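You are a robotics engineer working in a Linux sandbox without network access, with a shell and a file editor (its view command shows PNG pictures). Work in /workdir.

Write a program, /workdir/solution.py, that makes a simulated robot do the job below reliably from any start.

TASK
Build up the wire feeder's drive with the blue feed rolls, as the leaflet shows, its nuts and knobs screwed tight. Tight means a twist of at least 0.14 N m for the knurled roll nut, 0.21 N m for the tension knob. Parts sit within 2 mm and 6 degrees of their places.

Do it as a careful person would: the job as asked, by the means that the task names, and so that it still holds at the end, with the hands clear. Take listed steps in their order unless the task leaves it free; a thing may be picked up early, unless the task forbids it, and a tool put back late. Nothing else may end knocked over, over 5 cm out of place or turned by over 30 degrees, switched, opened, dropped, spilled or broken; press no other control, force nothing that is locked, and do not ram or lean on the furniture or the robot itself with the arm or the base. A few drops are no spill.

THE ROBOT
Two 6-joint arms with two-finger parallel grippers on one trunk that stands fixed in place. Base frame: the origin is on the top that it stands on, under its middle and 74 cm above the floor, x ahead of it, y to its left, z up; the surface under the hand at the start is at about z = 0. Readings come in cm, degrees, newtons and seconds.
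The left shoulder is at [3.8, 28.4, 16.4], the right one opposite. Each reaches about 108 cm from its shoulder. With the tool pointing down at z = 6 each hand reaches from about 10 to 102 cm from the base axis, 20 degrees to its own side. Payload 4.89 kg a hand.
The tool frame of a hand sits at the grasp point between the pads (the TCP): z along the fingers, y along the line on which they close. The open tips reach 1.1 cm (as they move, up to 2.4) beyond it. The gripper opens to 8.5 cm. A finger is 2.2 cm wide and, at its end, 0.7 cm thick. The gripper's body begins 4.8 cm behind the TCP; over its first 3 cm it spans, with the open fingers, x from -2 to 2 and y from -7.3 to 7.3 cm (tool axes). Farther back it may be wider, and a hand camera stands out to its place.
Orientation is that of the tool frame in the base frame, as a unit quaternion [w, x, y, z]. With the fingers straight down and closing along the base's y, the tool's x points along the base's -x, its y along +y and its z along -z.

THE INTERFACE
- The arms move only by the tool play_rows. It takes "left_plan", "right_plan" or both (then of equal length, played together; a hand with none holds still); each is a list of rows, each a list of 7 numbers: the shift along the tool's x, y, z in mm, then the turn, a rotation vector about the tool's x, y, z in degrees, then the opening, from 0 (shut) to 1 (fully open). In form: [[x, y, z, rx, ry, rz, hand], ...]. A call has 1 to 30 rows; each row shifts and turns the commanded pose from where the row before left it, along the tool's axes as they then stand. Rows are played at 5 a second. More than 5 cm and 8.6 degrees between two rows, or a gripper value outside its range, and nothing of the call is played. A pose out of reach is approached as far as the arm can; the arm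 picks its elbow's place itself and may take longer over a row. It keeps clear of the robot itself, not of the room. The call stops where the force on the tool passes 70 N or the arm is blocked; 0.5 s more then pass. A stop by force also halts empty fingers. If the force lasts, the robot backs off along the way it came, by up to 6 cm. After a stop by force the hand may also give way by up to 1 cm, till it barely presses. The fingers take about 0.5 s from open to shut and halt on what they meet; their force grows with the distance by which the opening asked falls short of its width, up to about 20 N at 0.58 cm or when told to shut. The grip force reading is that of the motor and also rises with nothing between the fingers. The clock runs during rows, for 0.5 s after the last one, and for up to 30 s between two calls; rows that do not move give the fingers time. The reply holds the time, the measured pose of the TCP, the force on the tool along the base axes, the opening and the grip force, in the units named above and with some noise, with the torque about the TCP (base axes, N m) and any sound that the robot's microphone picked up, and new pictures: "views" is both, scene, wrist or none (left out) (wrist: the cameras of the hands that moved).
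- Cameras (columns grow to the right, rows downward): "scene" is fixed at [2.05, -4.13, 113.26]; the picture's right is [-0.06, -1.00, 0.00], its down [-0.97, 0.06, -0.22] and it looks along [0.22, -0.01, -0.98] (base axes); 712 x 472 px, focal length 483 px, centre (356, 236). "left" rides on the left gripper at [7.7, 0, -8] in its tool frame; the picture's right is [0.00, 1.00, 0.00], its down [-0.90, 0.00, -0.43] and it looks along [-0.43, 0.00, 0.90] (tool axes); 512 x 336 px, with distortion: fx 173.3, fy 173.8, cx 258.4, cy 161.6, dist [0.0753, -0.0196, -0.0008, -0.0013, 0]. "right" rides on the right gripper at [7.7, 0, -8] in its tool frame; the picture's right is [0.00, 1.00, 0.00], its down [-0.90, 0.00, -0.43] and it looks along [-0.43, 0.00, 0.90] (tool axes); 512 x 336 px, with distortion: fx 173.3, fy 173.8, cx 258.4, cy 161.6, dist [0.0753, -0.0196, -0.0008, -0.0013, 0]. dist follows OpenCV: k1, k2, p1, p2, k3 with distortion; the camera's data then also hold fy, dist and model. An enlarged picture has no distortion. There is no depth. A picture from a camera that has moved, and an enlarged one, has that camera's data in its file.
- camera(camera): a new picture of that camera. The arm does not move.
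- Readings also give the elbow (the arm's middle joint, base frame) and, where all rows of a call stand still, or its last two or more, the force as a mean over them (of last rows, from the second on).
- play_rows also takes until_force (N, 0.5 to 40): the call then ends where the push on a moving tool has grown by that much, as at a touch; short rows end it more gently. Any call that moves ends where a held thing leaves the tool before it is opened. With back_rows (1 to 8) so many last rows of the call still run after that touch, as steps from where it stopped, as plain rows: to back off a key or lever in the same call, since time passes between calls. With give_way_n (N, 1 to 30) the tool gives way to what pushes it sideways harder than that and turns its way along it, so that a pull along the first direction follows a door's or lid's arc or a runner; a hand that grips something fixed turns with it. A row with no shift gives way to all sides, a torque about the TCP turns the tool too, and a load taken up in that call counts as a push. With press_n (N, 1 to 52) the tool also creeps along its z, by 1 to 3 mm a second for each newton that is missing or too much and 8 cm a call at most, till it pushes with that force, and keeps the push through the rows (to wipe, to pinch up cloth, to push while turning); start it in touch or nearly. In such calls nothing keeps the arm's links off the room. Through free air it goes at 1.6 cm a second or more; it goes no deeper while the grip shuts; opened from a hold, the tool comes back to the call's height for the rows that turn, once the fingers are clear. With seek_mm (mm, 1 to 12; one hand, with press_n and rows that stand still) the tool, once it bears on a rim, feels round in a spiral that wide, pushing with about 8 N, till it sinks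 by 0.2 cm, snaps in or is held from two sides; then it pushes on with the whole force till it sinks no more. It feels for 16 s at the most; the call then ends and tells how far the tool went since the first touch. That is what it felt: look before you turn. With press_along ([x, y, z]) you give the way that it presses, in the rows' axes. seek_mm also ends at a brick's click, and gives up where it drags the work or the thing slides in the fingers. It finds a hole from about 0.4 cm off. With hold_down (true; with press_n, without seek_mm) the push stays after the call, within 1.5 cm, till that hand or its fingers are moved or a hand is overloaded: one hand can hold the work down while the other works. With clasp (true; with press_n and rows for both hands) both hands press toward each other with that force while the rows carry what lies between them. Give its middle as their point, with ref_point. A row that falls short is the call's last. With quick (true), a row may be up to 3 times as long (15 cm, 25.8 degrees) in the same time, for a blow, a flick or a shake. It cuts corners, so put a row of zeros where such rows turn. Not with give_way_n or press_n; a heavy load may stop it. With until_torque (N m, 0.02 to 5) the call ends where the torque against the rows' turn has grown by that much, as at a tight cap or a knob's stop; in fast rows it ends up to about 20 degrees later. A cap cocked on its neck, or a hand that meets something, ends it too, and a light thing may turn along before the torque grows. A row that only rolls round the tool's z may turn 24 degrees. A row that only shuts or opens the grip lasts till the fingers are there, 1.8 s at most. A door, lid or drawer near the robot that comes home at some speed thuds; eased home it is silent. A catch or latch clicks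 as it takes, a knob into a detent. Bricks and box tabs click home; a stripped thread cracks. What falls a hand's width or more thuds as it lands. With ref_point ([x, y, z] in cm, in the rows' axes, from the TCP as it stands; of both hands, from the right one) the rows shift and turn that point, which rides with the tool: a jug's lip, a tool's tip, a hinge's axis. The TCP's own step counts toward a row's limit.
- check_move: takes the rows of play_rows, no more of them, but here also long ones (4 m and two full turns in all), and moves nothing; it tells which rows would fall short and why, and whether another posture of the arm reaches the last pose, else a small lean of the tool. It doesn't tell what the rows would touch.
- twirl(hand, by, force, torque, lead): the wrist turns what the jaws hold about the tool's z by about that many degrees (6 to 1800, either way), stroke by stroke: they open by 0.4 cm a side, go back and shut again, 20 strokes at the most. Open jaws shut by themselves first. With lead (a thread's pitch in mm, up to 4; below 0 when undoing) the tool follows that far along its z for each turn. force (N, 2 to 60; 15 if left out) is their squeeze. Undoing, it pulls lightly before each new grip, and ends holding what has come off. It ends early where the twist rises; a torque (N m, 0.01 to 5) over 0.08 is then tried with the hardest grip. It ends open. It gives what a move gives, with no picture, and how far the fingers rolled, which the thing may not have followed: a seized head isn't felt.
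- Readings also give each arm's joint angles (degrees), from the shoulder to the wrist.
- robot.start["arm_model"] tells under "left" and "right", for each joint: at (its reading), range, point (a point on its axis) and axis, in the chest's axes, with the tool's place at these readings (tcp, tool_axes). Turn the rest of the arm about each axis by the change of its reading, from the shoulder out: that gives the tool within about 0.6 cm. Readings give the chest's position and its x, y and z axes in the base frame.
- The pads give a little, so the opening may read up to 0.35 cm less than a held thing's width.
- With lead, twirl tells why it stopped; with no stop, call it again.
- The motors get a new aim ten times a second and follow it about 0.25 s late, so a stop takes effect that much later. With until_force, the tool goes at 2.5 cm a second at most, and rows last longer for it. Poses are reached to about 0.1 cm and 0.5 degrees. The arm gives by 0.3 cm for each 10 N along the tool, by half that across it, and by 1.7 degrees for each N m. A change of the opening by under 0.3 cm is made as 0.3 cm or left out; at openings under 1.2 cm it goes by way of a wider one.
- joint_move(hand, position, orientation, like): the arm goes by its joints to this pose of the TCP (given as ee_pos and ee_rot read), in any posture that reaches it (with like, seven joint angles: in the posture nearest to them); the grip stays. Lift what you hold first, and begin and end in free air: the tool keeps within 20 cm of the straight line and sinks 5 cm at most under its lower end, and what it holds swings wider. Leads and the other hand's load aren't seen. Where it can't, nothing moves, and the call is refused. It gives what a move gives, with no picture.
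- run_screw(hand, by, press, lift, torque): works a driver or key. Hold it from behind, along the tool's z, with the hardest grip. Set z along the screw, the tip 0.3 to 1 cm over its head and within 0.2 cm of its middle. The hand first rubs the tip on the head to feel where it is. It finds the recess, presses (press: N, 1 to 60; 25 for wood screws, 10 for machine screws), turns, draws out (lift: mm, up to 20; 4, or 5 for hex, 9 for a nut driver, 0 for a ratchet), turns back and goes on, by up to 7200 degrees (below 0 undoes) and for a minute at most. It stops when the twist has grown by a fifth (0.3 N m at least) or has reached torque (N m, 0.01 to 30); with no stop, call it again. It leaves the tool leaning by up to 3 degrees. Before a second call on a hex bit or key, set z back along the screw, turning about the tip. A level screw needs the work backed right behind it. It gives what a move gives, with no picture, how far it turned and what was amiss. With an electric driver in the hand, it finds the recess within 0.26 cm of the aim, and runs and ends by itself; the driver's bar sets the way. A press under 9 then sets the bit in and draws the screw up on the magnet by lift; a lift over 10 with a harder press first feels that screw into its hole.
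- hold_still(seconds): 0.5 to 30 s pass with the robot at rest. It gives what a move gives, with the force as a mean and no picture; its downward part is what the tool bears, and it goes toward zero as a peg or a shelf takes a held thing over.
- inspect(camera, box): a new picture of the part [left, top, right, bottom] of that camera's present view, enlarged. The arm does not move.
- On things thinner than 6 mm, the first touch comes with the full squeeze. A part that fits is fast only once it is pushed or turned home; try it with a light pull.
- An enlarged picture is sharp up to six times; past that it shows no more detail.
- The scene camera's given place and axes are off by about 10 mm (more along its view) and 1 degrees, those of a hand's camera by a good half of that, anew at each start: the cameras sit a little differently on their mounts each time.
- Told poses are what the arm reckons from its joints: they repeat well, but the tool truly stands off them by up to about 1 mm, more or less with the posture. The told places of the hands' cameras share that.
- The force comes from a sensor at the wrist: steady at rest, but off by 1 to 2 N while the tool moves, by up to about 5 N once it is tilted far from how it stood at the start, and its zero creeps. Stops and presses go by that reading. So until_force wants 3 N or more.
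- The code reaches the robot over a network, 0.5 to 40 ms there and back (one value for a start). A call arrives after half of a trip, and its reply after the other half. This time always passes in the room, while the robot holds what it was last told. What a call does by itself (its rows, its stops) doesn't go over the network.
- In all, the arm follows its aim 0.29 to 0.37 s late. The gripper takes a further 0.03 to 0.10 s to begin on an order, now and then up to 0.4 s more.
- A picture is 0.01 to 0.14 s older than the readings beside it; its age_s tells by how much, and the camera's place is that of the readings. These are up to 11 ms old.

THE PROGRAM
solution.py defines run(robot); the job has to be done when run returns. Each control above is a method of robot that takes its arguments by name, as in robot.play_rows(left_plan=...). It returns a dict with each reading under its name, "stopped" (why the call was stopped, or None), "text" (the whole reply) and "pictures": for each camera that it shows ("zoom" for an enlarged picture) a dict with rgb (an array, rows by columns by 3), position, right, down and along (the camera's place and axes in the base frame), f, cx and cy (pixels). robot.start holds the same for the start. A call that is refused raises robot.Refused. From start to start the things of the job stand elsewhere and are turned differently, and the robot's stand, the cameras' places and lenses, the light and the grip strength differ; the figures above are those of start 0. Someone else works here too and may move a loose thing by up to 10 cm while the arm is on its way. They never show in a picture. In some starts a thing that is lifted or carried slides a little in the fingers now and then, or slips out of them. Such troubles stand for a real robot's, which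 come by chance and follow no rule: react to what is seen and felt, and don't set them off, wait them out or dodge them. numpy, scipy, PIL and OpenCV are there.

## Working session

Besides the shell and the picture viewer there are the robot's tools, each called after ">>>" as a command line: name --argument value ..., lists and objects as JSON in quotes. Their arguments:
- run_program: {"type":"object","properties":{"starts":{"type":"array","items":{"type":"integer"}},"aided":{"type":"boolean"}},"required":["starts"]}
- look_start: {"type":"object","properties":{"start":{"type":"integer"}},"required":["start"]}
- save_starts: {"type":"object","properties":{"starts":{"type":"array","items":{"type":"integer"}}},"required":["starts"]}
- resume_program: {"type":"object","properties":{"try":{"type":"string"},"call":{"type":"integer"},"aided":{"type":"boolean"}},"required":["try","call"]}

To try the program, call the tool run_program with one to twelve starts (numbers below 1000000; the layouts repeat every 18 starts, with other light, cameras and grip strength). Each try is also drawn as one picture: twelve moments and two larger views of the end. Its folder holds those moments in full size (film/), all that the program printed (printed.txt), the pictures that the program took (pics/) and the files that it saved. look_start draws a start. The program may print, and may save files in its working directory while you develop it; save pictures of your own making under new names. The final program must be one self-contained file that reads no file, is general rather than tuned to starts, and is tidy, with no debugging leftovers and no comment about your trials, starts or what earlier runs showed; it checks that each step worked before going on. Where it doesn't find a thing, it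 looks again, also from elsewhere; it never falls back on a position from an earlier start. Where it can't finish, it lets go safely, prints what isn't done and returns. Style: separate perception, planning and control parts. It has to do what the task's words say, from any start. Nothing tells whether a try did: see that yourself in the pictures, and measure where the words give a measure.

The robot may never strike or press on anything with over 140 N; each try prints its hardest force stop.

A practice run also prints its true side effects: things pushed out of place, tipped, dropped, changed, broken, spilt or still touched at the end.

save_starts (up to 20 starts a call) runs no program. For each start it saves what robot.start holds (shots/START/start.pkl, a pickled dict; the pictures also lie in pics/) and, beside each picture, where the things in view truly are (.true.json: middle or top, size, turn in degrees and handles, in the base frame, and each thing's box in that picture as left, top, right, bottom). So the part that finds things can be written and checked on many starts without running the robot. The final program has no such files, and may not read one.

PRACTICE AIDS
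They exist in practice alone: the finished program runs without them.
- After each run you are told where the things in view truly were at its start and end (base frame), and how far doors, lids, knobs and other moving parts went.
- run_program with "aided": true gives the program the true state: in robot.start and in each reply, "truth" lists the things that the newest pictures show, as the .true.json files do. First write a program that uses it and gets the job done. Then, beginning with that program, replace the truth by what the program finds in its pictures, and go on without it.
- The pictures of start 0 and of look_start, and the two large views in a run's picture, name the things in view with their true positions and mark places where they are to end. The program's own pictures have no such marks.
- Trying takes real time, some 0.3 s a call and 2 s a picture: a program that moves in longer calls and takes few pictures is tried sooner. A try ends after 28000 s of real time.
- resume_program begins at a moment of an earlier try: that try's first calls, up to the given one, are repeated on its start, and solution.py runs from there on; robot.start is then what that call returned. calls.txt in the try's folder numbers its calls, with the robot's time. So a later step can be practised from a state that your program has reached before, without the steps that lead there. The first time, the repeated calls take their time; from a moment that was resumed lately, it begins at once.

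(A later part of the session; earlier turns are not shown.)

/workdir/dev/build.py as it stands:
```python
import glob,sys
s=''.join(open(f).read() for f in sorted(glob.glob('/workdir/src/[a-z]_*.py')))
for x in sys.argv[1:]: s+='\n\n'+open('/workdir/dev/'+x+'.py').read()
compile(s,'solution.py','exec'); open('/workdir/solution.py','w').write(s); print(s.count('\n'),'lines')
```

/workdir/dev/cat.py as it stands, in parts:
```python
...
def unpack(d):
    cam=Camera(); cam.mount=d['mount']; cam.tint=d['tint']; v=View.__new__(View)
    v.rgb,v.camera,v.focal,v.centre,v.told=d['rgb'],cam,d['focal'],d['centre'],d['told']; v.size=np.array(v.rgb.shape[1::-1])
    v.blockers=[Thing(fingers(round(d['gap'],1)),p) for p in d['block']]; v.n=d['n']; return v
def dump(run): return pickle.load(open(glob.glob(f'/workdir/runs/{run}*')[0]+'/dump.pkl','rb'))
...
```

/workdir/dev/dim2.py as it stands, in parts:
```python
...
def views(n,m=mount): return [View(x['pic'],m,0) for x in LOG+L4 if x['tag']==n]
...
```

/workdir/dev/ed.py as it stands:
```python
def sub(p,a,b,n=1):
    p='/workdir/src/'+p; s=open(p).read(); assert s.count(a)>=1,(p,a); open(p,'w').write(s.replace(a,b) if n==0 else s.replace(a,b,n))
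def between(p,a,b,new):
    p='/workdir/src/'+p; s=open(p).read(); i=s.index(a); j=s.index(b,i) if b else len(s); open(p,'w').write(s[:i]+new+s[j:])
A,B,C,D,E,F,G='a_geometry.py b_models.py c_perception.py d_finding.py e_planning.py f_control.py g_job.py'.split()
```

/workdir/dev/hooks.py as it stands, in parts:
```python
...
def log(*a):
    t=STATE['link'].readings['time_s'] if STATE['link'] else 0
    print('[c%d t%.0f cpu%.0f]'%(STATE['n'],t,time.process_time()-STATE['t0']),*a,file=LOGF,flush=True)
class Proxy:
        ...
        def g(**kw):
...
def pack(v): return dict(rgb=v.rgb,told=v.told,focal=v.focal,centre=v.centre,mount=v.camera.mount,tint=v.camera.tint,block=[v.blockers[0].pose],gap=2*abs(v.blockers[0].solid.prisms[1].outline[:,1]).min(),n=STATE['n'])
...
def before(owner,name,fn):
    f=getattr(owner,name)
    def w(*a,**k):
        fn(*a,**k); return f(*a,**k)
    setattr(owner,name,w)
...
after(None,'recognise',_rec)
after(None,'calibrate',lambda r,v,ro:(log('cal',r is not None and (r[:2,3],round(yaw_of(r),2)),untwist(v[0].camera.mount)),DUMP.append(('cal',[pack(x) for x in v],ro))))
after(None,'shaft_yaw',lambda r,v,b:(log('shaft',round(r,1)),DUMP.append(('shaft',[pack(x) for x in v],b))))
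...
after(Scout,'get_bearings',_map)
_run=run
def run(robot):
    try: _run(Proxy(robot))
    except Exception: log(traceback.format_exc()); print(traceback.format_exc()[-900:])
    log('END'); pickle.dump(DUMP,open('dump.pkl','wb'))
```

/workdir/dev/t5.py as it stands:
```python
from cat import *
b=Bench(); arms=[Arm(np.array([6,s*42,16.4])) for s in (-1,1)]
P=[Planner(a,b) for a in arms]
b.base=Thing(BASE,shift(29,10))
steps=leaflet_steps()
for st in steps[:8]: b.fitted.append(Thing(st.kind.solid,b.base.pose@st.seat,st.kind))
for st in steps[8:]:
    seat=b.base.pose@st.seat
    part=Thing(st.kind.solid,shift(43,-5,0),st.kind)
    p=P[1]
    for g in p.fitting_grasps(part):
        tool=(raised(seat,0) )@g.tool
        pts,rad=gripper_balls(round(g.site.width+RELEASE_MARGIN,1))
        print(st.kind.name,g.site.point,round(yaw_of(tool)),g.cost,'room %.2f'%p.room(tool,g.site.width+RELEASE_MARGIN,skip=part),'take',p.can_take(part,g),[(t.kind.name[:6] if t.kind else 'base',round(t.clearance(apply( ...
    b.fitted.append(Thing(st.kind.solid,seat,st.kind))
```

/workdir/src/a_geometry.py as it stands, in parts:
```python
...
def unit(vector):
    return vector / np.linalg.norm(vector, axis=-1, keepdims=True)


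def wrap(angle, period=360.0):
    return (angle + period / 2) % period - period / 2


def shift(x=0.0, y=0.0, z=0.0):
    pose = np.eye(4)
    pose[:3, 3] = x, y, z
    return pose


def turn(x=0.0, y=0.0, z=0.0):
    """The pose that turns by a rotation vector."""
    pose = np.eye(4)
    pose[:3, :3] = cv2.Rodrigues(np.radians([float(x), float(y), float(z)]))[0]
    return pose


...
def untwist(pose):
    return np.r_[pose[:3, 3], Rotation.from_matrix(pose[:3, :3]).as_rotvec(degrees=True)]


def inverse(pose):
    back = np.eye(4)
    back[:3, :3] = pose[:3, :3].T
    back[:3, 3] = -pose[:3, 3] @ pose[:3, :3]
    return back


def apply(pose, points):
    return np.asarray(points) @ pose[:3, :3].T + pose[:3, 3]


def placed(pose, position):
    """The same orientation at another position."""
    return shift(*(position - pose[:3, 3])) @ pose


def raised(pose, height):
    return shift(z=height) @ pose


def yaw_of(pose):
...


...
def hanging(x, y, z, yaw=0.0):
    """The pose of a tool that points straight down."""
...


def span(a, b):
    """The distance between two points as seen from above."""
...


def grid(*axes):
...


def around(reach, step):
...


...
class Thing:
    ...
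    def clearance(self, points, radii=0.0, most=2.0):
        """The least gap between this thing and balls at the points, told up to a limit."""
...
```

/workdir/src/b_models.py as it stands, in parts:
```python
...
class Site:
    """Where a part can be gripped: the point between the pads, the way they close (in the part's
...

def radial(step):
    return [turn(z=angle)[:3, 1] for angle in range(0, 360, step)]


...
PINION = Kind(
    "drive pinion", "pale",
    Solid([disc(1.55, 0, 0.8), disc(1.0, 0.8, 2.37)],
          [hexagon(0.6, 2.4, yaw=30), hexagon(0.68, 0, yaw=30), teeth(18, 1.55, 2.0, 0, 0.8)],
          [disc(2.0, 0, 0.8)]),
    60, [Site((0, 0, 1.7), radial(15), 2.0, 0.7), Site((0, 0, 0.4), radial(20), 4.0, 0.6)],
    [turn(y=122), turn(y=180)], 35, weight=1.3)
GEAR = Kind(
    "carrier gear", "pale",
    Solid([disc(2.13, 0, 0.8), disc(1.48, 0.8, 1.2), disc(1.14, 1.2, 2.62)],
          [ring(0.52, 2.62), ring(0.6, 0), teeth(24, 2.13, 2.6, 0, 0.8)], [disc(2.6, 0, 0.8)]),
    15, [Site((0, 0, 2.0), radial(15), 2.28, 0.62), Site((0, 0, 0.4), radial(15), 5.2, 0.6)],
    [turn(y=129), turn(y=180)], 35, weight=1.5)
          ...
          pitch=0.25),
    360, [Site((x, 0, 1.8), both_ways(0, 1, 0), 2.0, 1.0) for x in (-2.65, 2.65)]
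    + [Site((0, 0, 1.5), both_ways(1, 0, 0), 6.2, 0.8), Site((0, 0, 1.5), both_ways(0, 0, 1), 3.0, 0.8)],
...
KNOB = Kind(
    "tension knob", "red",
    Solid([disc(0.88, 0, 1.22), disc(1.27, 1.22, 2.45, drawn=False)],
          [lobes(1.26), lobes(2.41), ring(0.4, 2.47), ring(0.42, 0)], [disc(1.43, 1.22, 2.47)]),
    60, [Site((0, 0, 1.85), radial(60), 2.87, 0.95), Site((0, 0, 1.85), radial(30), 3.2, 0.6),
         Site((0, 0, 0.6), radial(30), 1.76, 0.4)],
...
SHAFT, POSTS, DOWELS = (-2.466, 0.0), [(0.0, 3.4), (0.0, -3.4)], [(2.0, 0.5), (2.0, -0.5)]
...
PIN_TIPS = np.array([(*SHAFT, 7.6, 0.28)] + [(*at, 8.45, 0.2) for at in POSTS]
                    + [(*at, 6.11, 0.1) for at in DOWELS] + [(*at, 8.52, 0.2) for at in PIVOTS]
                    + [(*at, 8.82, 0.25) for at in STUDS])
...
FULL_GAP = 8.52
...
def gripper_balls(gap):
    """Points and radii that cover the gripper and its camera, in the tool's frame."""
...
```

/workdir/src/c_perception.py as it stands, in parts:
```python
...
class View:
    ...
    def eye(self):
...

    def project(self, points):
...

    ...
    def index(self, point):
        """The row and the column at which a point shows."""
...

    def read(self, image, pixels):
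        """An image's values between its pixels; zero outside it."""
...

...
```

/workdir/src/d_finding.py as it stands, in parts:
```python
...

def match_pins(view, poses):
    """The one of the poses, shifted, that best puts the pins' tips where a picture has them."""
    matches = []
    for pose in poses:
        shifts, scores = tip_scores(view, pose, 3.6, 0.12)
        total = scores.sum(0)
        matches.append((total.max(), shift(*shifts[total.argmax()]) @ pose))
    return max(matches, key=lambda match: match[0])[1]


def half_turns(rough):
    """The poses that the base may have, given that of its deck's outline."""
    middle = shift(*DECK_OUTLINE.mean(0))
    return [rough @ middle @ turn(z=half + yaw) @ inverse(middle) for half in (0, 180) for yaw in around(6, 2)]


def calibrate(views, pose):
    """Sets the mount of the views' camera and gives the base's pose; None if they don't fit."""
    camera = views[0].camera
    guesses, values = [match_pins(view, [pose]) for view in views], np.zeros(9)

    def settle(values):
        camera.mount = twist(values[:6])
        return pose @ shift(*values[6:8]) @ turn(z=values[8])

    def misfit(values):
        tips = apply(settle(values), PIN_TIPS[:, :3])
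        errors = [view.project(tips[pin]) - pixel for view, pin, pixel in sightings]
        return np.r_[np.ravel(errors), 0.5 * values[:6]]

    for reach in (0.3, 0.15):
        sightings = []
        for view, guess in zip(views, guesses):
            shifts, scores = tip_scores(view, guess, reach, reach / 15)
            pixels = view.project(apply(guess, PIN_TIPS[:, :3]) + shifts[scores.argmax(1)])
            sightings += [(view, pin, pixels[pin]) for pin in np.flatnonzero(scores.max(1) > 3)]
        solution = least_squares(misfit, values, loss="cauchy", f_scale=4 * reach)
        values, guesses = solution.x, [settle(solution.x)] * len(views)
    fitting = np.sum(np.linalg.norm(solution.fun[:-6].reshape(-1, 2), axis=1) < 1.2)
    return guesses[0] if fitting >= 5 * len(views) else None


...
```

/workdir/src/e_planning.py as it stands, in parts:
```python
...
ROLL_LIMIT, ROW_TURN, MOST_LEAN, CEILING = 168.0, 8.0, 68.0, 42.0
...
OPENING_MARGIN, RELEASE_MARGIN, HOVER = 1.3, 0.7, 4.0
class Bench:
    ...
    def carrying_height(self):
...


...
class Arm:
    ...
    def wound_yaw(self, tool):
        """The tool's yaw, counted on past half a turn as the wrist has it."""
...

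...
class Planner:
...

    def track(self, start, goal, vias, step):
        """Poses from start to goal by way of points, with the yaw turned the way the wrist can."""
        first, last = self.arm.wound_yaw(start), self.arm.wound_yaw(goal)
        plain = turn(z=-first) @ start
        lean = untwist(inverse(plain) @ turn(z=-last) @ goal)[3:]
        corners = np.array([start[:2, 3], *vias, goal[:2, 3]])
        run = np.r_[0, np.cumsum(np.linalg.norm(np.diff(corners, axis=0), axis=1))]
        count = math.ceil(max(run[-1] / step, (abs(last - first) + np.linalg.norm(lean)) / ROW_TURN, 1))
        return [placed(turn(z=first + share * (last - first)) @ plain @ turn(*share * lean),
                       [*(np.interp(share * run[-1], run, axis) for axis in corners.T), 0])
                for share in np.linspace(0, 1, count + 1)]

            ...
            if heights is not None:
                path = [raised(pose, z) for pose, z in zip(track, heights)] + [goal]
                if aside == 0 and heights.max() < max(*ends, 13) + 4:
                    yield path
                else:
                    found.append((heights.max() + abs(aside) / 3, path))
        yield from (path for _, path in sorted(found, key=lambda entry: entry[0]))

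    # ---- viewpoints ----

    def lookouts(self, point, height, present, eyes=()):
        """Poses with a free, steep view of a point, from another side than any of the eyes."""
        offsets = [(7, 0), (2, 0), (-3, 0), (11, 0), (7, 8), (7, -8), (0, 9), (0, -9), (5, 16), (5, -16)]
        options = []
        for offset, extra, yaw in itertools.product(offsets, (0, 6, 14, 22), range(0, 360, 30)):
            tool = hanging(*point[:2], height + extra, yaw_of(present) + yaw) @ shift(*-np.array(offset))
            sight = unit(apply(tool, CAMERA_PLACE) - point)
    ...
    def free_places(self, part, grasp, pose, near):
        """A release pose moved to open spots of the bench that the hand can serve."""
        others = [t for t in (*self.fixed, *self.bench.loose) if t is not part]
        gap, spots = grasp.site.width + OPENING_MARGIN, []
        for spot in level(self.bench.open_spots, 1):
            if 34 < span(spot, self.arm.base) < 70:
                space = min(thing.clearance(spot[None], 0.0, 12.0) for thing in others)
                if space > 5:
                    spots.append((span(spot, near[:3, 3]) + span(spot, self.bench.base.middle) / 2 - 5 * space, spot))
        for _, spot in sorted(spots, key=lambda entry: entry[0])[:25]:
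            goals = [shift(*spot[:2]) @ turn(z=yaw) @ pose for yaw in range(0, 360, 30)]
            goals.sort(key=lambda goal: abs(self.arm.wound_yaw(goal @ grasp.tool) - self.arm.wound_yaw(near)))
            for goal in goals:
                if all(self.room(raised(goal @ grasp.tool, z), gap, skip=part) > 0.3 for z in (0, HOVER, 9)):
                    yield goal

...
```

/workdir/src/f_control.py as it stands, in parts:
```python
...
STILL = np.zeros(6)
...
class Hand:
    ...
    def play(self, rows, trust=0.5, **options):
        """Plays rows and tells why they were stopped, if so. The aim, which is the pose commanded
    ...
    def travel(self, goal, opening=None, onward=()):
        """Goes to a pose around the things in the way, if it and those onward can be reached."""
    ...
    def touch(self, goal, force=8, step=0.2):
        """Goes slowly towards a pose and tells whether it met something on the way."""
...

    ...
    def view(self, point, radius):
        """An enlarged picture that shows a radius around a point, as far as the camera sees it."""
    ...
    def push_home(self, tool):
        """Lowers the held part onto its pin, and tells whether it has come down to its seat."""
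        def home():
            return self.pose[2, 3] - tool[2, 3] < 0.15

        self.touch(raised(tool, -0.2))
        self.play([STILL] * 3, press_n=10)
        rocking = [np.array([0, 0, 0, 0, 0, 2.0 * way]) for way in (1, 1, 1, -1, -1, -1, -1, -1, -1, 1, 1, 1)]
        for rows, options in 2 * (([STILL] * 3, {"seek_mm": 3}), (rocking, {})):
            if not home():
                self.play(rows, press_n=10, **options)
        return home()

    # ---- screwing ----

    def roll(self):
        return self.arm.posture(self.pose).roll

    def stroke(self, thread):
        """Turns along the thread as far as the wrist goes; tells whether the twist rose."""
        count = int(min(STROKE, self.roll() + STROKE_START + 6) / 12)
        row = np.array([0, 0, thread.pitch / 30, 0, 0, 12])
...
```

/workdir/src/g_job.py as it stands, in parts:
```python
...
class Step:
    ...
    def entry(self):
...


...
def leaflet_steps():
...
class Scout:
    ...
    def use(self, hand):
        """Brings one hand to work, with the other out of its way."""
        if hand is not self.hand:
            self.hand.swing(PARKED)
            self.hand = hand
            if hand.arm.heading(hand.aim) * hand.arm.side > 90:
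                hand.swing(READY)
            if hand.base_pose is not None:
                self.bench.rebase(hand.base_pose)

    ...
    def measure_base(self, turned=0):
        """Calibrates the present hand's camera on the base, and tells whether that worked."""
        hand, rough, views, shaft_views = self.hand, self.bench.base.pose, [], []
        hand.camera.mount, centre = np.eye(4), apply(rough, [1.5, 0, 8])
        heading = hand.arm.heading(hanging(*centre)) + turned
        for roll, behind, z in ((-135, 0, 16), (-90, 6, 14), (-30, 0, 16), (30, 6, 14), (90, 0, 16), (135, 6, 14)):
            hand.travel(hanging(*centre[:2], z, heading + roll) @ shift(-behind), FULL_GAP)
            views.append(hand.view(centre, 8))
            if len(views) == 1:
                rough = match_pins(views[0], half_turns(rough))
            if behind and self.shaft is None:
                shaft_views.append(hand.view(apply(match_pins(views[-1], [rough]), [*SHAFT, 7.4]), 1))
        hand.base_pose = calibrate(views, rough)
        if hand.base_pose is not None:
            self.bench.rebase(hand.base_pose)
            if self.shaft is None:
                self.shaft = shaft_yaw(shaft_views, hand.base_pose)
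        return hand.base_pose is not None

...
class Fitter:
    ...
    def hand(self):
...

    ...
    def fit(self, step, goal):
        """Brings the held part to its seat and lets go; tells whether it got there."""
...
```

```bash
cd /workdir && cat > /tmp/e.py <<'E'
exec(open('dev/ed.py').read())
sub(B,'''def radial(step):
    return [turn(z=angle)[:3, 1] for angle in range(0, 360, step)]''','''def radial(step, first=0):
    return [turn(z=angle)[:3, 1] for angle in range(first, 360, step)]''')
sub(B,'''    60, [Site((0, 0, 1.7), radial(15), 2.0, 0.7), Site((0, 0, 0.4), radial(20), 4.0, 0.6)],''','''    60, [Site((0, 0, 1.7), radial(60, 30), 2.0, 0.7), Site((0, 0, 1.7), radial(15), 2.2, 0.7),
         Site((0, 0, 0.4), radial(20), 4.0, 0.6)],''')
sub(B,'for x in (-2.65, 2.65)]','for x in (-2.8, 2.8)]')
between(D,'def match_pins','def half_turns','''def match_pins(view, poses):
    """The one of the poses, shifted, that best puts the pins' tips where a picture has them."""
    scale = view.scale(apply(poses[0], PIN_TIPS[:, :3].mean(0)))
    near, far = (cv2.GaussianBlur(view.light, (0, 0), share * scale) for share in (0.12, 0.35))
    spots = np.sqrt((near - far).clip(0))
    for reach, step in ((4.0, 0.16), (0.24, 0.04)):
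        shifts, matches = grid(around(reach, step), around(reach, step), around(reach, 2.5 * step)), []
        for pose in poses:
            total = view.read(spots, view.project(apply(pose, PIN_TIPS[:, :3]) + shifts[:, None])).sum(1)
            matches.append((total.max(), shift(*shifts[total.argmax()]) @ pose))
        best = max(matches, key=lambda match: match[0])[1]
        poses = [best @ turn(z=yaw) for yaw in around(1.5, 0.5)]
    return best


''')
sub(D,'''def calibrate(views, pose):
    """Sets the mount of the views' camera and gives the base's pose; None if they don't fit."""
    camera = views[0].camera
    guesses, values = [match_pins(view, [pose]) for view in views], np.zeros(9)
''','''def calibrate(views, guesses):
    """Sets the mount of the views' camera and gives the base's pose; None if they don't fit.
    For each view there is a guess at the pose."""
    camera, values = views[0].camera, np.zeros(9)
    usual = min(guesses, key=lambda guess: sum(abs(wrap(yaw_of(guess) - yaw_of(g))) for g in guesses))
    pose = placed(usual, np.median(guesses, 0)[:3, 3] * [1, 1, 0])
''')
between(G,'''        hand, rough, views, shaft_views''','''        if hand.base_pose is not None:
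            self.bench.rebase''','''        hand, rough, views, guesses, shaft_views = self.hand, self.bench.base.pose, [], [], []
        hand.camera.mount, centre = np.eye(4), apply(rough, [1.5, 0, 8])
        heading = hand.arm.heading(hanging(*centre)) + turned
        for roll, behind, z in ((-135, 0, 16), (-90, 6, 14), (-30, 0, 16), (30, 6, 14), (90, 0, 16), (135, 6, 14)):
            hand.travel(hanging(*centre[:2], z, heading + roll) @ shift(-behind), FULL_GAP)
            views.append(hand.view(centre, 8))
            guesses.append(match_pins(views[-1], half_turns(rough)))
            if behind and self.shaft is None:
                shaft_views.append(hand.view(apply(guesses[-1], [*SHAFT, 7.4]), 1))
        hand.base_pose = calibrate(views, guesses)
''')
E
python3 /tmp/e.py && sed -n '/def measure_base/,/return hand.base_pose/p' src/g_job.py; cat > dev/t6.py <<'E'
from cat import *
for r in ('023_start3','023_start0','023_start1','023_start2'):
  for e in dump(r):
    if e[0]!='cal': continue
    V=[unpack(d) for d in e[1]]; cam=V[0].camera
    for v in V: v.camera=cam
    cam.mount=np.eye(4); rough=e[2]; t=time.time()
    G=[match_pins(v,half_turns(rough)) for v in V]
    p=calibrate(V,G)
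    print(r,'t%.1f'%(time.time()-t),p is not None and (p[:2,3],round(yaw_of(p),2)),untwist(cam.mount),np.array([(yaw_of(g),g[2,3]) for g in G]).T.ravel())
E
cd dev && python3 t6.py; python3 t5.py | head -8
```

```text
    def measure_base(self, turned=0):
        """Calibrates the present hand's camera on the base, and tells whether that worked."""
        hand, rough, views, guesses, shaft_views = self.hand, self.bench.base.pose, [], [], []
        hand.camera.mount, centre = np.eye(4), apply(rough, [1.5, 0, 8])
        heading = hand.arm.heading(hanging(*centre)) + turned
        for roll, behind, z in ((-135, 0, 16), (-90, 6, 14), (-30, 0, 16), (30, 6, 14), (90, 0, 16), (135, 6, 14)):
            hand.travel(hanging(*centre[:2], z, heading + roll) @ shift(-behind), FULL_GAP)
            views.append(hand.view(centre, 8))
            guesses.append(match_pins(views[-1], half_turns(rough)))
            if behind and self.shaft is None:
                shaft_views.append(hand.view(apply(guesses[-1], [*SHAFT, 7.4]), 1))
        hand.base_pose = calibrate(views, guesses)
        if hand.base_pose is not None:
            self.bench.rebase(hand.base_pose)
            if self.shaft is None:
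                self.shaft = shaft_yaw(shaft_views, hand.base_pose)
        return hand.base_pose is not None
023_start3 t2.8 (array([28.94, -9.95]), -0.01) [-0.21  0.4  -1.49 -0.24  0.57 -0.04] [ 0.   0.   0.   0.   0.  -0.5 -1.6 -1.6 -1.6 -1.6 -1.6 -1.6]
023_start3 t2.8 (array([28.94, -9.94]), -0.2) [-0.22  0.38 -1.48 -0.31  0.58  0.14] [ 0.  -0.5  0.   0.   0.  -0.5 -1.6 -1.6 -1.5 -1.5 -1.9 -1.5]
023_start3 t2.7 (array([28.97, -9.98]), 0.03) [-0.03  0.09 -2.02 -0.13  0.19 -0.16] [-0.18 -0.18 -0.18 -0.18 -0.18 -0.18 -1.9  -1.9  -1.9  -1.9  -1.9  -1.9 ]
023_start3 t2.7 (array([28.97, -9.98]), 0.26) [-0.04  0.03 -2.03 -0.32  0.25 -0.35] [-0.18 -0.18 -0.18 -0.18 -0.18  0.32 -1.9  -1.9  -1.9  -1.9  -1.9  -2.  ]
023_start3 t2.6 (array([28.98, -9.98]), -0.08) [-0.01  0.06 -2.02 -0.25  0.13 -0.07] [-0.18 -0.18 -0.18 -0.18 -0.18 -0.18 -1.9  -1.9  -1.9  -1.9  -1.9  -1.8 ]
023_start0 t2.5 (array([ 28.91, -10.01]), -0.12) [ 0.37 -0.55 -0.42  0.01 -0.19 -0.24] [-0.5 -0.5 -0.5 -0.  -0.5 -0.5 -0.2 -0.2 -0.1 -0.2 -0.2 -0.1]
023_start0 t2.5 (array([ 28.97, -10.06]), -0.01) [-0.17  0.39  0.56 -0.42  0.08 -0.08] [-0.11 -0.11 -0.11 -0.11 -0.11 -0.11  0.2   0.3   0.2   0.3   0.2   0.3 ]
023_start1 t2.6 (array([29.1 ,  9.93]), 0.16) [-0.02 -0.04  0.01 -0.02 -0.29  0.42] [ 0.5  1.   0.5  0.5 -0.   0.5  0.   0.   0.1  0.  -0.2  0. ]
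023_start1 t2.7 (array([29.1 , 10.02]), -0.07) [-0.98  0.53  0.87 -0.2  -0.34  0.2 ] [0.16 0.16 0.16 0.16 0.16 0.16 0.5  0.5  0.5  0.6  0.5  0.6 ]
023_start2 t2.9 (array([29.02,  0.07]), 0.05) [-0.21  0.13  0.5  -0.2   0.16  0.59] [0.5 0.5 0.5 0.5 0.5 0.5 0.3 0.4 0.4 0.4 0.4 0.3]
023_start2 t3.0 (array([28.98,  0.04]), 0.17) [ 0.32 -0.01  0.11 -0.33  0.18 -0.43] [-0.45 -0.45 -0.45 -0.45 -0.45 -0.45  0.1   0.1   0.1   0.1   0.    0.1 ]
pressure arm (-2.8, 0, 1.8) -90 0 room 0.84 take True []
pressure arm (-2.8, 0, 1.8) -90 80.0 room 0.98 take True []
pressure arm (-2.8, 0, 1.8) 90 0 room 0.84 take True []
pressure arm (-2.8, 0, 1.8) 90 80.0 room 0.98 take True []
pressure arm (2.8, 0, 1.8) -90 0 room 0.81 take True []
pressure arm (2.8, 0, 1.8) -90 80.0 room 0.96 take True []
pressure arm (2.8, 0, 1.8) 90 0 room 0.81 take True []
pressure arm (2.8, 0, 1.8) 90 80.0 room 0.96 take True []
```

```bash
cd /workdir && cat > /tmp/e.py <<'E'
exec(open('dev/ed.py').read())
between(E,'    def track(self','    # ---- viewpoints ----','''    def track(self, start, goal, via, pivot, step):
        """Level poses from start to goal by way of a point, turning the way the wrist can: all
        along, or at that point if it is a pivot."""
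        first, last = self.arm.wound_yaw(start), self.arm.wound_yaw(goal)
        plain = turn(z=-first) @ start
        lean = untwist(inverse(plain) @ turn(z=-last) @ goal)[3:]
        turning = abs(last - first) + np.linalg.norm(lean)
        stages = [(*start[:2, 3], 0), (*via, 0 if pivot else 0.5), (*via, 1 if pivot else 0.5), (*goal[:2, 3], 1)]
        places = [stages[0]]
        for a, b in zip(stages, stages[1:]):
            count = math.ceil(max(span(a, b) / step, (b[2] - a[2]) * turning / ROW_TURN))
            places += list(np.linspace(a, b, count + 1)[1:])
        return [placed(turn(z=first + share * (last - first)) @ plain @ turn(*share * lean), [x, y, 0])
                for x, y, share in places]

    def lift(self, track, lowest, gap, load, step):
        """A track raised to clear everything, without dips, and by how much it is short of the
        room wanted; None if it is blocked."""
        points = gripper_balls(round(gap, 1))[0]
        points = points if load is None else np.vstack([points, load])
        margin, needed = (1.6 if load is None else 0.8), []
        for pose in track:
            floor, best = max(lowest, self.bench.carrying_height() - apply(pose, points)[:, 2].min()), None
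            for z in floor + np.r_[0:8:0.8, 8:CEILING - floor:3]:
                room = self.room(raised(pose, z), gap, load, most=margin)
                if best is None or room > best[0] + 0.1 or room >= margin:
                    best = room, z
                if room >= margin:
                    break
            if needed and best[0] < 0.3:
                return None
            needed.append(best[1])
        needed = np.minimum(np.maximum.accumulate(needed), np.maximum.accumulate(needed[::-1])[::-1])
        apart = np.abs(np.subtract.outer(*[np.arange(len(track))] * 2))
        path = list(map(raised, track, np.max(needed - (apart - 1).clip(0) * step, axis=1)))
        least = min((self.room(pose, gap, load, most=margin) for pose in path[1:]), default=margin)
        return (path, margin - least) if least >= 0.3 else None

    def routes(self, start, goal, gap, load, step):
        """Clear paths, the roomiest, lowest and shortest first."""
        ends = start[2, 3], goal[2, 3]
        middle, course = (start[:2, 3] + goal[:2, 3]) / 2, goal[:2, 3] - start[:2, 3]
        across = unit(course[::-1] * [1, -1] + 1e-6)
        sideways = [middle + aside * across for aside in (8, -8, 18, -18)]
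        pivots = [middle, start[:2, 3], goal[:2, 3], *sideways, self.bench.front(self.arm)]
        found = []
        for vias, pivot, bearable in (([middle], False, 4), (sideways, False, 25), (pivots, True, np.inf)):
            for via in vias:
                lifted = self.lift(self.track(start, goal, via, pivot, step), min(ends), gap, load, step)
                if lifted:
                    path, short = lifted
                    climb = max(pose[2, 3] for pose in path) - max(*ends, 13)
                    found.append((climb + span(via, middle) / 3 + 50 * short, path + [goal]))
            found.sort(key=lambda entry: entry[0])
            while found and found[0][0] < bearable:
                yield found.pop(0)[1]

''')
sub(E,'''        pivots = [middle, start[:2, 3], goal[:2, 3], *sideways, self.bench.front(self.arm)]''','''        pivots = [middle, start[:2, 3], goal[:2, 3], *sideways, (32, 0)]''')
sub(E,'''                space = min(thing.clearance(spot[None], 0.0, 12.0) for thing in others)
''','''                space = min(thing.clearance(spot[None], berth(thing), 12.0) for thing in others)
''')
sub(E,'''        gap, spots = grasp.site.width + OPENING_MARGIN, []
''','''        gap, spots = grasp.site.width + OPENING_MARGIN, []

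        def berth(thing):
            return 0.0 if thing.kind else 3.0 if thing is self.bench.base else 8.0

''')
between(F,'''        self.touch(raised(tool, -0.2))''','''    # ---- screwing ----''','''        self.touch(raised(tool, -0.2))
        rocking = [np.array([0, 0, 0, 0, 0, 2.0 * way]) for way in (1, 1, 1, -1, -1, -1, -1, -1, -1, 1, 1, 1)]
        remedies = 2 * [([STILL] * 3, {"seek_mm": 3}), (rocking, {})]
        while True:
            height = self.pose[2, 3]
            self.play([STILL] * 3, press_n=10)
            if home() or not remedies:
                return home()
            if self.pose[2, 3] > height - 0.2:
                rows, options = remedies.pop(0)
                self.play(rows, press_n=10, **options)

''')
E
python3 /tmp/e.py; python3 - <<'E'
p='/workdir/dev/hooks.py'; s=open(p).read()
s=s.replace("DUMP.append(('cal',[pack(x) for x in v],ro))","DUMP.append(('cal',[pack(x) for x in v],ro[0]))")
s=s.replace("    log('END');","""    try: final(robot)
    except Exception: log(traceback.format_exc())
    log('END');""")
s=s.replace("_run=run\n","""before(Fitter,'work',lambda s:STATE.update(fitter=s))
def final(robot):
    T=robot.camera(camera='scene').get('truth')
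    if not T: return
    f=STATE['fitter']; base=f.bench.base.pose; out=[]; bad=0
    for st in leaflet_steps():
        seat=base@st.seat; m=apply(seat,st.kind.solid.middle); c=[t for t in T if t['name']==st.kind.name]
        t=min(c,key=lambda t:np.linalg.norm(t['centre']-m),default=None)
        if not t: out.append(st.kind.name[-6:]+' unseen'); continue
        d=t['centre']-m; dz=t['foot_top_z'][0]-seat[2,3]
        y=wrap(t['yaw']-yaw_of(seat)-30*(st.kind is PINION),st.kind.period or 1e-3) if st.kind is not KNOB else 0
        ok=np.hypot(*d[:2])<.3 and abs(dz)<.15 and t['tilt']<3 and abs(y)<(8 if st.kind is GEAR else 4.5); bad+=not ok
        out.append('%s%s'%(st.kind.name[-6:],(' %.0f'%y if st.kind in (PINION,GEAR) else '') if ok else ' BAD d%s dz%.1f t%s y%.0f'%(d[:2],dz,t['tilt'],y)))
    log('FINAL bad',bad,'|',', '.join(out))
_run=run
""")
open(p,'w').write(s)
E
cat > dev/sum.sh <<'E'
#!/bin/bash
# summary of a run number
for d in /workdir/runs/$1_*; do echo "## $(basename $d) $(tail -1 $d/log.txt)"; grep -E "MISHAP|FINAL|False|Traceback|Error|>> .*(70|block|force)" $d/log.txt | cut -c1-${2:-170} | awk '!s[substr($0,index($0,"]"))]++' | head -${3:-14}; done
E
chmod +x dev/sum.sh; python3 dev/build.py hooks
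```

```text
2119 lines
```

>>> run_program --starts '[1,2,3,4]' --aided true

```text
start 1: the program ran to its end; ended at 1327 s after 926 calls; force stops 0; side effects: none; picture: runs/024_start1/film.png
truly, at the start (base frame, cm): drive pinion middle [37.0, 44.5, 1.2], turned 77.0 degrees; brass wire guide middle [23.0, -16.6, 2.0], turned 103.0 degrees; blue feed roll middle [41.4, 23.1, 0.7], turned -77.0 degrees; pressure arm middle [43.2, -3.5, 1.5], turned -34.0 degrees; blue feed roll middle [14.1, -25.1, 0.7], turned 76.0 degrees; pressure arm middle [32.7, -25.0, 1.5], turned -96.0 degrees; knurled roll nut middle [20.8, 45.8, 0.9], turned 164.0 degrees; tension knob middle [44.0, 46.3, 1.3], turned 77.0 degrees; knurled roll nut middle [56.8, -12.8, 0.9], turned -73.0 degrees; tension knob middle [50.3, -30.7, 1.3], turned -103.0 degrees; feeder leaflet middle [61.5, 17.2, 13.3], turned -89.0 degrees; red feed roll middle [33.5, 37.5, 0.7], turned -90.0 degrees; red feed roll middle [33.5, -17.5, 0.7], turned -90.0 degrees
truly, at the end (base frame, cm): drive pinion middle [26.5, 10.0, 6.2], turned 91.0 degrees; brass wire guide middle [31.0, 10.0, 7.0], turned 90.0 degrees; carrier gear middle [29.0, 6.6, 6.3], turned 25.0 degrees; blue feed roll middle [29.1, 13.4, 6.9], turned -78.0 degrees; pressure arm middle [33.8, 13.4, 6.5], turned -90.0 degrees; carrier gear middle [29.0, 13.4, 6.3], turned -161.0 degrees; blue feed roll middle [29.0, 6.6, 6.9], turned 78.0 degrees; pressure arm middle [33.8, 6.6, 6.5], turned -90.0 degrees; knurled roll nut middle [29.0, 6.6, 8.6], turned 160.0 degrees; tension knob middle [35.5, 15.6, 9.2], turned 46.0 degrees; knurled roll nut middle [29.0, 13.4, 8.6], turned -41.0 degrees; tension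 knob middle [35.5, 4.4, 9.2], turned -70.0 degrees; red feed roll middle [33.5, -17.5, 0.7], turned -90.0 degrees
pressure arm: it has slid in the fingers
The drive is built up.

start 2: the program ran to its end; ended at 1378 s after 1043 calls; force stops 6, the hardest at 70 N; side effects: none; picture: runs/024_start2/film.png
truly, at the start (base frame, cm): drive pinion middle [18.5, -10.7, 1.2], turned -44.0 degrees; brass wire guide middle [32.8, -19.4, 2.0], turned 86.0 degrees; carrier gear middle [42.1, 2.0, 1.3], turned 12.0 degrees; blue feed roll middle [34.6, 19.9, 0.7], turned 105.0 degrees; pressure arm middle [29.6, 43.9, 1.5], turned 141.0 degrees; carrier gear middle [48.8, -38.2, 1.3], turned 21.0 degrees; blue feed roll middle [12.6, -22.9, 0.7], turned -7.0 degrees; pressure arm middle [42.3, -18.5, 1.5], turned 130.0 degrees; knurled roll nut middle [20.8, 18.2, 0.9], turned -24.0 degrees; tension knob middle [58.9, 21.4, 1.3], turned 11.0 degrees; knurled roll nut middle [7.8, -15.8, 0.9], turned -26.0 degrees; tension knob middle [41.5, -35.0, 1.3], turned 88.0 degrees; feeder leaflet middle [59.8, -5.5, 13.3], turned -84.0 degrees; red feed roll middle [33.5, -27.5, 0.7], turned -90.0 degrees; red feed roll middle [33.5, 27.5, 0.7], turned -90.0 degrees
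truly, at the end (base frame, cm): drive pinion middle [26.6, 0.0, 6.2], turned -29.0 degrees; brass wire guide middle [31.0, 0.0, 7.0], turned 90.0 degrees; carrier gear middle [29.0, 3.4, 6.3], turned 19.0 degrees; blue feed roll middle [29.0, 3.5, 6.9], turned 102.0 degrees; pressure arm middle [33.8, -3.3, 6.5], turned -90.0 degrees; carrier gear middle [29.0, -3.4, 6.3], turned 24.0 degrees; blue feed roll middle [29.0, -3.4, 6.9], turned -11.0 degrees; pressure arm middle [33.8, 3.5, 6.5], turned -90.0 degrees; knurled roll nut middle [29.0, 3.4, 8.6], turned -10.0 degrees; tension knob middle [35.5, -5.6, 9.2], turned 25.0 degrees; knurled roll nut middle [29.0, -3.4, 8.6], turned -22.0 degrees; tension knob middle [35.5, 5.6, 9.2], turned 111.0 degrees; red feed roll middle [33.5, 27.5, 0.7], turned -90.0 degrees
pressure arm: it has slid in the fingers
tension knob: stopped in row 17 (left hand): the force on the tool passed its limit at 70 N (the readings are from after the stop); the commanded pose is now the measured one
tension knob: stopped in row 3 (left hand): the force on the tool passed its limit at 70 N (the readings are from after the stop); the commanded pose is now the measured one
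tension knob: stopped in row 3 (left hand): the force on the tool passed its limit at 70 N (the readings are from after the stop); the commanded pose is now the measured one
tension knob: stopped in row 4 (left hand): the force on the tool passed its limit at 70 N (the readings are from after the stop); the commanded pose is now the measured one
tension knob: stopped in row 4 (left hand): the force on the tool passed its limit at 70 N (the readings are from after the stop); the commanded pose is now the measured one
tension knob: stopped in row 4 (left hand): the force on the tool passed its limit at 70 N (the readings are from after the stop); the commanded pose is now the measured one
tension knob: the tension knob is no longer where it was
tension knob: it has slid in the fingers
The drive is built up.

start 3: the program ran to its end; ended at 1417 s after 1056 calls; force stops 0; side effects: none; picture: runs/024_start3/film.png
truly, at the start (base frame, cm): drive pinion middle [45.2, -12.5, 1.2], turned 127.0 degrees; brass wire guide middle [16.3, -7.4, 2.0], turned 140.0 degrees; carrier gear middle [17.4, 6.9, 1.3], turned -51.0 degrees; blue feed roll middle [18.7, 21.0, 0.7], turned -177.0 degrees; pressure arm middle [55.7, 19.4, 1.5], turned 89.0 degrees; carrier gear middle [19.8, -41.5, 1.3], turned 57.0 degrees; blue feed roll middle [17.7, -21.0, 0.7], turned 54.0 degrees; pressure arm middle [39.5, -27.2, 1.5], turned -106.0 degrees; knurled roll nut middle [32.8, 34.5, 0.9], turned -133.0 degrees; tension knob middle [32.9, 3.8, 1.3], turned 24.0 degrees; knurled roll nut middle [44.5, -35.6, 0.9], turned 128.0 degrees; tension knob middle [42.3, -45.9, 1.3], turned 173.0 degrees; feeder leaflet middle [60.4, -13.7, 13.3], turned -93.0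 degrees; red feed roll middle [33.5, -37.5, 0.7], turned -90.0 degrees; red feed roll middle [33.5, 17.5, 0.7], turned -90.0 degrees
truly, at the end (base frame, cm): drive pinion middle [26.5, -10.0, 6.2], turned 151.0 degrees; brass wire guide middle [31.0, -10.0, 7.0], turned 90.0 degrees; carrier gear middle [29.0, -6.6, 6.3], turned -56.0 degrees; blue feed roll middle [28.9, -6.5, 6.9], turned -180.0 degrees; pressure arm middle [33.8, -13.4, 6.5], turned -90.0 degrees; carrier gear middle [29.0, -13.4, 6.3], turned 85.0 degrees; blue feed roll middle [28.9, -13.4, 6.9], turned 56.0 degrees; pressure arm middle [33.7, -6.6, 6.5], turned -90.0 degrees; knurled roll nut middle [29.0, -6.6, 8.6], turned -119.0 degrees; tension knob middle [35.5, -4.4, 9.2], turned 106.0 degrees; knurled roll nut middle [29.0, -13.4, 8.6], turned 164.0 degrees; tension knob middle [35.5, -15.6, 9.2], turned -151.0 degrees; red feed roll middle [33.5, -37.5, 0.7], turned -90.0 degrees; feeder leaflet middle [60.4, -13.7, 13.3], turned -93.0 degrees
drive pinion: it has slid in the fingers
carrier gear: it has slid in the fingers
carrier gear: no way to take it
pressure arm: it has slid in the fingers
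tension knob: it has slid in the fingers
The drive is built up.

start 4: the program ran to its end; ended at 393 s after 409 calls; force stops 12, the hardest at 70 N; side effects: none; picture: runs/024_start4/film.png
truly, at the start (base frame, cm): drive pinion middle [23.9, 30.4, 1.2], turned -48.0 degrees; brass wire guide middle [45.8, -34.4, 2.0], turned -147.0 degrees; carrier gear middle [35.5, 5.0, 1.3], turned -165.0 degrees; blue feed roll middle [10.2, 18.4, 0.7], turned 96.0 degrees; pressure arm middle [36.4, 24.6, 1.5], turned 164.0 degrees; carrier gear middle [39.9, -27.7, 1.3], turned -9.0 degrees; blue feed roll middle [58.5, -24.6, 0.7], turned 80.0 degrees; pressure arm middle [56.8, -33.6, 1.5], turned 14.0 degrees; knurled roll nut middle [7.9, 7.2, 0.9], turned 114.0 degrees; tension knob middle [34.9, -13.5, 1.3], turned -110.0 degrees; knurled roll nut middle [35.4, -40.4, 0.9], turned -68.0 degrees; tension knob middle [26.3, -48.2, 1.3], turned -131.0 degrees; feeder leaflet middle [54.0, 2.4, 13.3], turned -96.0 degrees; red feed roll middle [28.5, -37.5, 0.7], turned -90.0 degrees; red feed roll middle [28.5, 17.5, 0.7], turned -90.0 degrees
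truly, at the end (base frame, cm): drive pinion middle [21.5, -10.0, 6.2], turned -30.0 degrees; brass wire guide middle [26.0, -10.0, 7.0], turned -90.0 degrees; carrier gear middle [24.0, -6.6, 6.3], turned -161.0 degrees; blue feed roll middle [23.9, -6.5, 6.9], turned 102.0 degrees; pressure arm middle [36.4, 24.6, 1.5], turned 164.0 degrees; carrier gear middle [24.0, -13.4, 6.3], turned -4.0 degrees; blue feed roll middle [58.5, -24.6, 0.7], turned 80.0 degrees; pressure arm middle [56.8, -33.6, 1.5], turned 14.0 degrees; knurled roll nut middle [7.9, 7.2, 0.9], turned 114.0 degrees; tension knob middle [34.9, -13.5, 1.3], turned -110.0 degrees; knurled roll nut middle [35.4, -40.4, 0.9], turned -68.0 degrees; tension knob middle [26.3, -48.2, 1.3], turned -131.0 degrees; red feed roll middle [28.5, -37.5, 0.7], turned -90.0 degrees
drive pinion: the drive pinion is no longer where it was
drive pinion: it has slid in the fingers
blue feed roll: stopped in row 16 (right hand): the force on the tool passed its limit at 70 N (the readings are from after the stop); the commanded pose is now the measured one
blue feed roll: stopped in row 2 (right hand): the force on the tool passed its limit at 70 N (the readings are from after the stop); the commanded pose is now the measured one
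blue feed roll: stopped in row 3 (right hand): the force on the tool passed its limit at 70 N (the readings are from after the stop); the commanded pose is now the measured one
blue feed roll: stopped in row 3 (right hand): the force on the tool passed its limit at 70 N (the readings are from after the stop); the commanded pose is now the measured one
blue feed roll: stopped in row 3 (right hand): the force on the tool passed its limit at 70 N (the readings are from after the stop); the commanded pose is now the measured one
blue feed roll: stopped in row 3 (right hand): the force on the tool passed its limit at 70 N (the readings are from after the stop); the commanded pose is now the measured one
blue feed roll: stopped in row 3 (right hand): the force on the tool passed its limit at 70 N (the readings are from after the stop); the commanded pose is now the measured one
blue feed roll: stopped in row 2 (right hand): the force on the tool passed its limit at 70 N (the readings are from after the stop); the commanded pose is now the measured one
blue feed roll: stopped in row 3 (right hand): the force on the tool passed its limit at 70 N (the readings are from after the stop); the commanded pose is now the measured one
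blue feed roll: stopped in row 3 (right hand): the force on the tool passed its limit at 70 N (the readings are from after the stop); the commanded pose is now the measured one
blue feed roll: stopped in row 4 (right hand): the force on the tool passed its limit at 70 N (the readings are from after the stop); the commanded pose is now the measured one
blue feed roll: stopped in row 3 (right hand): the force on the tool passed its limit at 70 N (the readings are from after the stop); the commanded pose is now the measured one
Stopped: the blue feed roll could not be fitted. Not fitted: blue feed roll, knurled roll nut, knurled roll nut, pressure arm, pressure arm, tension knob, tension knob.
```

```bash
cd /workdir && dev/sum.sh 024 200 9; grep -n -B8 -A3 -m1 "passed its limit" runs/024_start2/log.txt | cut -c1-200;  grep -n -B6 -A3 -m1 "passed its limit" runs/024_start4/log.txt | cut -c1-200; grep leaflet runs/024_start[24]/log.txt; cat runs/024_*/log.txt | grep -E "slide" | awk '{print $4,$5,$6,$7}' | sort -k3 | tr '\n' ';' | sed 's/slide //g'
```

```text
## 024_start1 [c925 t1327 cpu45] END
[c637 t845 cpu36] MISHAP Mishap it has slid in the fingers [35.56 10.55 13.13] gap 2.0
[c925 t1327 cpu45] FINAL bad 0 | pinion 1, r gear 4, r gear -5,  guide, d roll, d roll, ll nut, ll nut, re arm, re arm, n knob, n knob
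## 024_start2 [c1042 t1378 cpu59] END
[c583 t739 cpu30] MISHAP Mishap it has slid in the fingers [35.62  6.33 13.03] gap 2.01
[c839 t1104 cpu44]   >> stopped in row 17 (left hand): the force on the tool passed its limit at 70 N (the readings are from after the stop); the commande stops so far: 1, the hardest at 70 N
[c839 t1108 cpu44] MISHAP Mishap stopped in row 17 (left hand): the force on the tool passed its limit at 70 N (the readings are from after the stop); the commanded pose is now the measured one [69.93
[c840 t1108 cpu44]   >>  stops so far: 1, the hardest at 70 N
[c842 t1109 cpu44]   >> stopped in row 3 (left hand): the force on the tool passed its limit at 70 N (the readings are from after the stop); the commanded stops so far: 2, the hardest at 70 N
[c842 t1111 cpu44] MISHAP Mishap stopped in row 3 (left hand): the force on the tool passed its limit at 70 N (the readings are from after the stop); the commanded pose is now the measured one [69.84 
[c843 t1111 cpu44]   >>  stops so far: 2, the hardest at 70 N
[c845 t1112 cpu44]   >> stopped in row 3 (left hand): the force on the tool passed its limit at 70 N (the readings are from after the stop); the commanded stops so far: 3, the hardest at 70 N
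[c845 t1113 cpu44] MISHAP Mishap stopped in row 3 (left hand): the force on the tool passed its limit at 70 N (the readings are from after the stop); the commanded pose is now the measured one [69.83 
## 024_start3 [c1055 t1417 cpu87] END
[c145 t157 cpu16] MISHAP Mishap it has slid in the fingers [26.45 -9.93 12.14] gap 1.89
[c216 t232 cpu24] MISHAP Mishap it has slid in the fingers [29.03 -6.6  13.31] gap 2.12
[c295 t288 cpu50] MISHAP NoWay no way to take it [ 26.7  -41.52  12.85] gap 8.51
[c771 t968 cpu73] MISHAP Mishap it has slid in the fingers [ 35.53 -16.23  12.98] gap 2.0
[c855 t1055 cpu82] MISHAP Mishap it has slid in the fingers [35.48 -4.31 13.1 ] gap 2.88
[c1055 t1417 cpu87] FINAL bad 0 | pinion 1, r gear 4, r gear -5,  guide, d roll, d roll, ll nut, ll nut, re arm, re arm, n knob, n knob
## 024_start4 [c408 t393 cpu33] END
[c141 t152 cpu16] MISHAP Mishap the drive pinion is no longer where it was [23.84 30.4   7.5 ] gap 3.26
[c168 t176 cpu19] MISHAP Mishap it has slid in the fingers [21.31 -9.95 11.99] gap 1.87
[c371 t358 cpu32]   >> stopped in row 16 (right hand): the force on the tool passed its limit at 70 N (the readings are from after the stop); the command stops so far: 1, the hardest at 70 N
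[c371 t362 cpu32] MISHAP Mishap stopped in row 16 (right hand): the force on the tool passed its limit at 70 N (the readings are from after the stop); the commanded pose is now the measured one [ 64.6
[c372 t362 cpu32]   >>  stops so far: 1, the hardest at 70 N
[c374 t363 cpu32]   >> stopped in row 2 (right hand): the force on the tool passed its limit at 70 N (the readings are from after the stop); the commande stops so far: 2, the hardest at 70 N
[c374 t364 cpu32] MISHAP Mishap stopped in row 2 (right hand): the force on the tool passed its limit at 70 N (the readings are from after the stop); the commanded pose is now the measured one [ 64.64
[c375 t364 cpu32]   >>  stops so far: 2, the hardest at 70 N
[c377 t366 cpu32]   >> stopped in row 3 (right hand): the force on the tool passed its limit at 70 N (the readings are from after the stop); the commande stops so far: 3, the hardest at 70 N
152-[c745 t928 cpu42]   held gap 2.89 F 38.1 hold-nominal [ 0.04 -0.01  0.03 -0.22  0.07 -0.15] pictured [-0.15 -0.09  0.16  0.95  1.48 -0.78]
153-[c749 t934 cpu43]   slide 0.055 tension knob at [35.38  5.65 10.95] tilt 0 yaw 74.2 | true d[-0.02 -0.05 -0.05] tilt 1 yaw 135.0
154-[c758 t952 cpu43]   thread True [ 0.01 -0.14 -0.1 ] F [2.9, -6.8, 0.2]
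155-[c800 t1058 cpu43]   stroke stop roll 90 z 11.71
156-[c808 t1069 cpu43]   tighten 0.29 zero 0.01 roll 66
157-[c823 t1080 cpu43]   confirm 0.66 [ 0.02  0.03 -0.01] tension knob at [35.54  5.7   9.23] tilt 0 yaw 49.9 | true d[0.04 0.1  0.03] tilt 0 yaw 111.0
158-[c823 t1080 cpu43] === STEP tension knob
159-[c823 t1080 cpu43] use left
160:[c839 t1104 cpu44]   >> stopped in row 17 (left hand): the force on the tool passed its limit at 70 N (the readings are from after the stop); the commande stops so far: 1, the hardest at 70 N
161-[c839 t1108 cpu44] MISHAP Mishap stopped in row 17 (left hand): the force on the tool passed its limit at 70 N (the readings are from after the stop); the commanded pose is now the measured one [6
162-[c840 t1108 cpu44]   >>  stops so far: 1, the hardest at 70 N
163-[c842 t1109 cpu44]   >> stopped in row 3 (left hand): the force on the tool passed its limit at 70 N (the readings are from after the stop); the commanded stops so far: 2, the hardest at 70 N
92-[c350 t342 cpu31]   slide 0.032 blue feed roll at [24.01 -6.55 10.08] tilt 0 yaw -0.1 | true d[ 0.01 -0.05 -0.02] tilt 0 yaw 102.0
93-[c353 t343 cpu31]       ['until_force'] [23.96, -6.53, 8.78] [-0.8, -1.4, 6.6] [0.01, 0.03, 0.01] 3.88
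94-[c354 t346 cpu31]       ['press_n'] [23.96, -6.52, 8.78] [-1.2, -2.0, 9.3] [-0.01, 0.07, 0.0] 3.88
95-[c354 t348 cpu31]   home True [ 0.04  0.05 -0.  ] F [-1.2, -2.0, 9.3]
96-[c369 t358 cpu31]   confirm 0.84 [-0.02  0.08  0.  ] blue feed roll at [23.89 -6.5   6.9 ] tilt 0 yaw 0.1 | true d[-0.01 -0.    0.  ] tilt 0 yaw 102.0
97-[c369 t358 cpu31] === STEP blue feed roll
98:[c371 t358 cpu32]   >> stopped in row 16 (right hand): the force on the tool passed its limit at 70 N (the readings are from after the stop); the command stops so far: 1, the hardest at 70 N
99-[c371 t362 cpu32] MISHAP Mishap stopped in row 16 (right hand): the force on the tool passed its limit at 70 N (the readings are from after the stop); the commanded pose is now the measured one [ 6
100-[c372 t362 cpu32]   >>  stops so far: 1, the hardest at 70 N
101-[c374 t363 cpu32]   >> stopped in row 2 (right hand): the force on the tool passed its limit at 70 N (the readings are from after the stop); the commande stops so far: 2, the hardest at 70 N
runs/024_start2/log.txt:[c18 t21 cpu1] leaflet [59.81 -5.16]
runs/024_start2/log.txt:[c119 t125 cpu15] leaflet [60.09 -5.46]
runs/024_start2/log.txt:[c861 t1124 cpu45]   rec- pale [79.85  1.17] 0.10 drive pinion ('feeder leaflet', 21.1, 0) px/cm 42
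runs/024_start4/log.txt:[c18 t20 cpu1] leaflet [54.05  2.42]
runs/024_start4/log.txt:[c120 t125 cpu15] leaflet [54.15  2.38]
0.005 blue feed;0.008 blue feed;0.015 blue feed;0.031 blue feed;0.032 blue feed;0.038 blue feed;0.056 blue feed;0.043 brass wire;0.044 brass wire;0.059 brass wire;0.079 brass wire;0.009 carrier gear;0.016 carrier gear;0.016 carrier gear;0.023 carrier gear;0.024 carrier gear;0.041 carrier gear;0.062 carrier gear;0.065 carrier gear;0.104 carrier gear;0.035 drive pinion;0.046 drive pinion;0.058 drive pinion;0.062 drive pinion;0.086 drive pinion;0.188 drive pinion;0.017 knurled roll;0.022 knurled roll;0.039 knurled roll;0.039 knurled roll;0.045 knurled roll;0.065 knurled roll;0.014 pressure arm;0.017 pressure arm;0.035 pressure arm;0.037 pressure arm;0.039 pressure arm;0.061 pressure arm;0.082 pressure arm;0.125 pressure arm;0.133 pressure arm;0.029 tension knob;0.031 tension knob;0.036 tension knob;0.051 tension knob;0.055 tension knob;0.071 tension knob;0.090 tension knob;0.107 tension knob;
```

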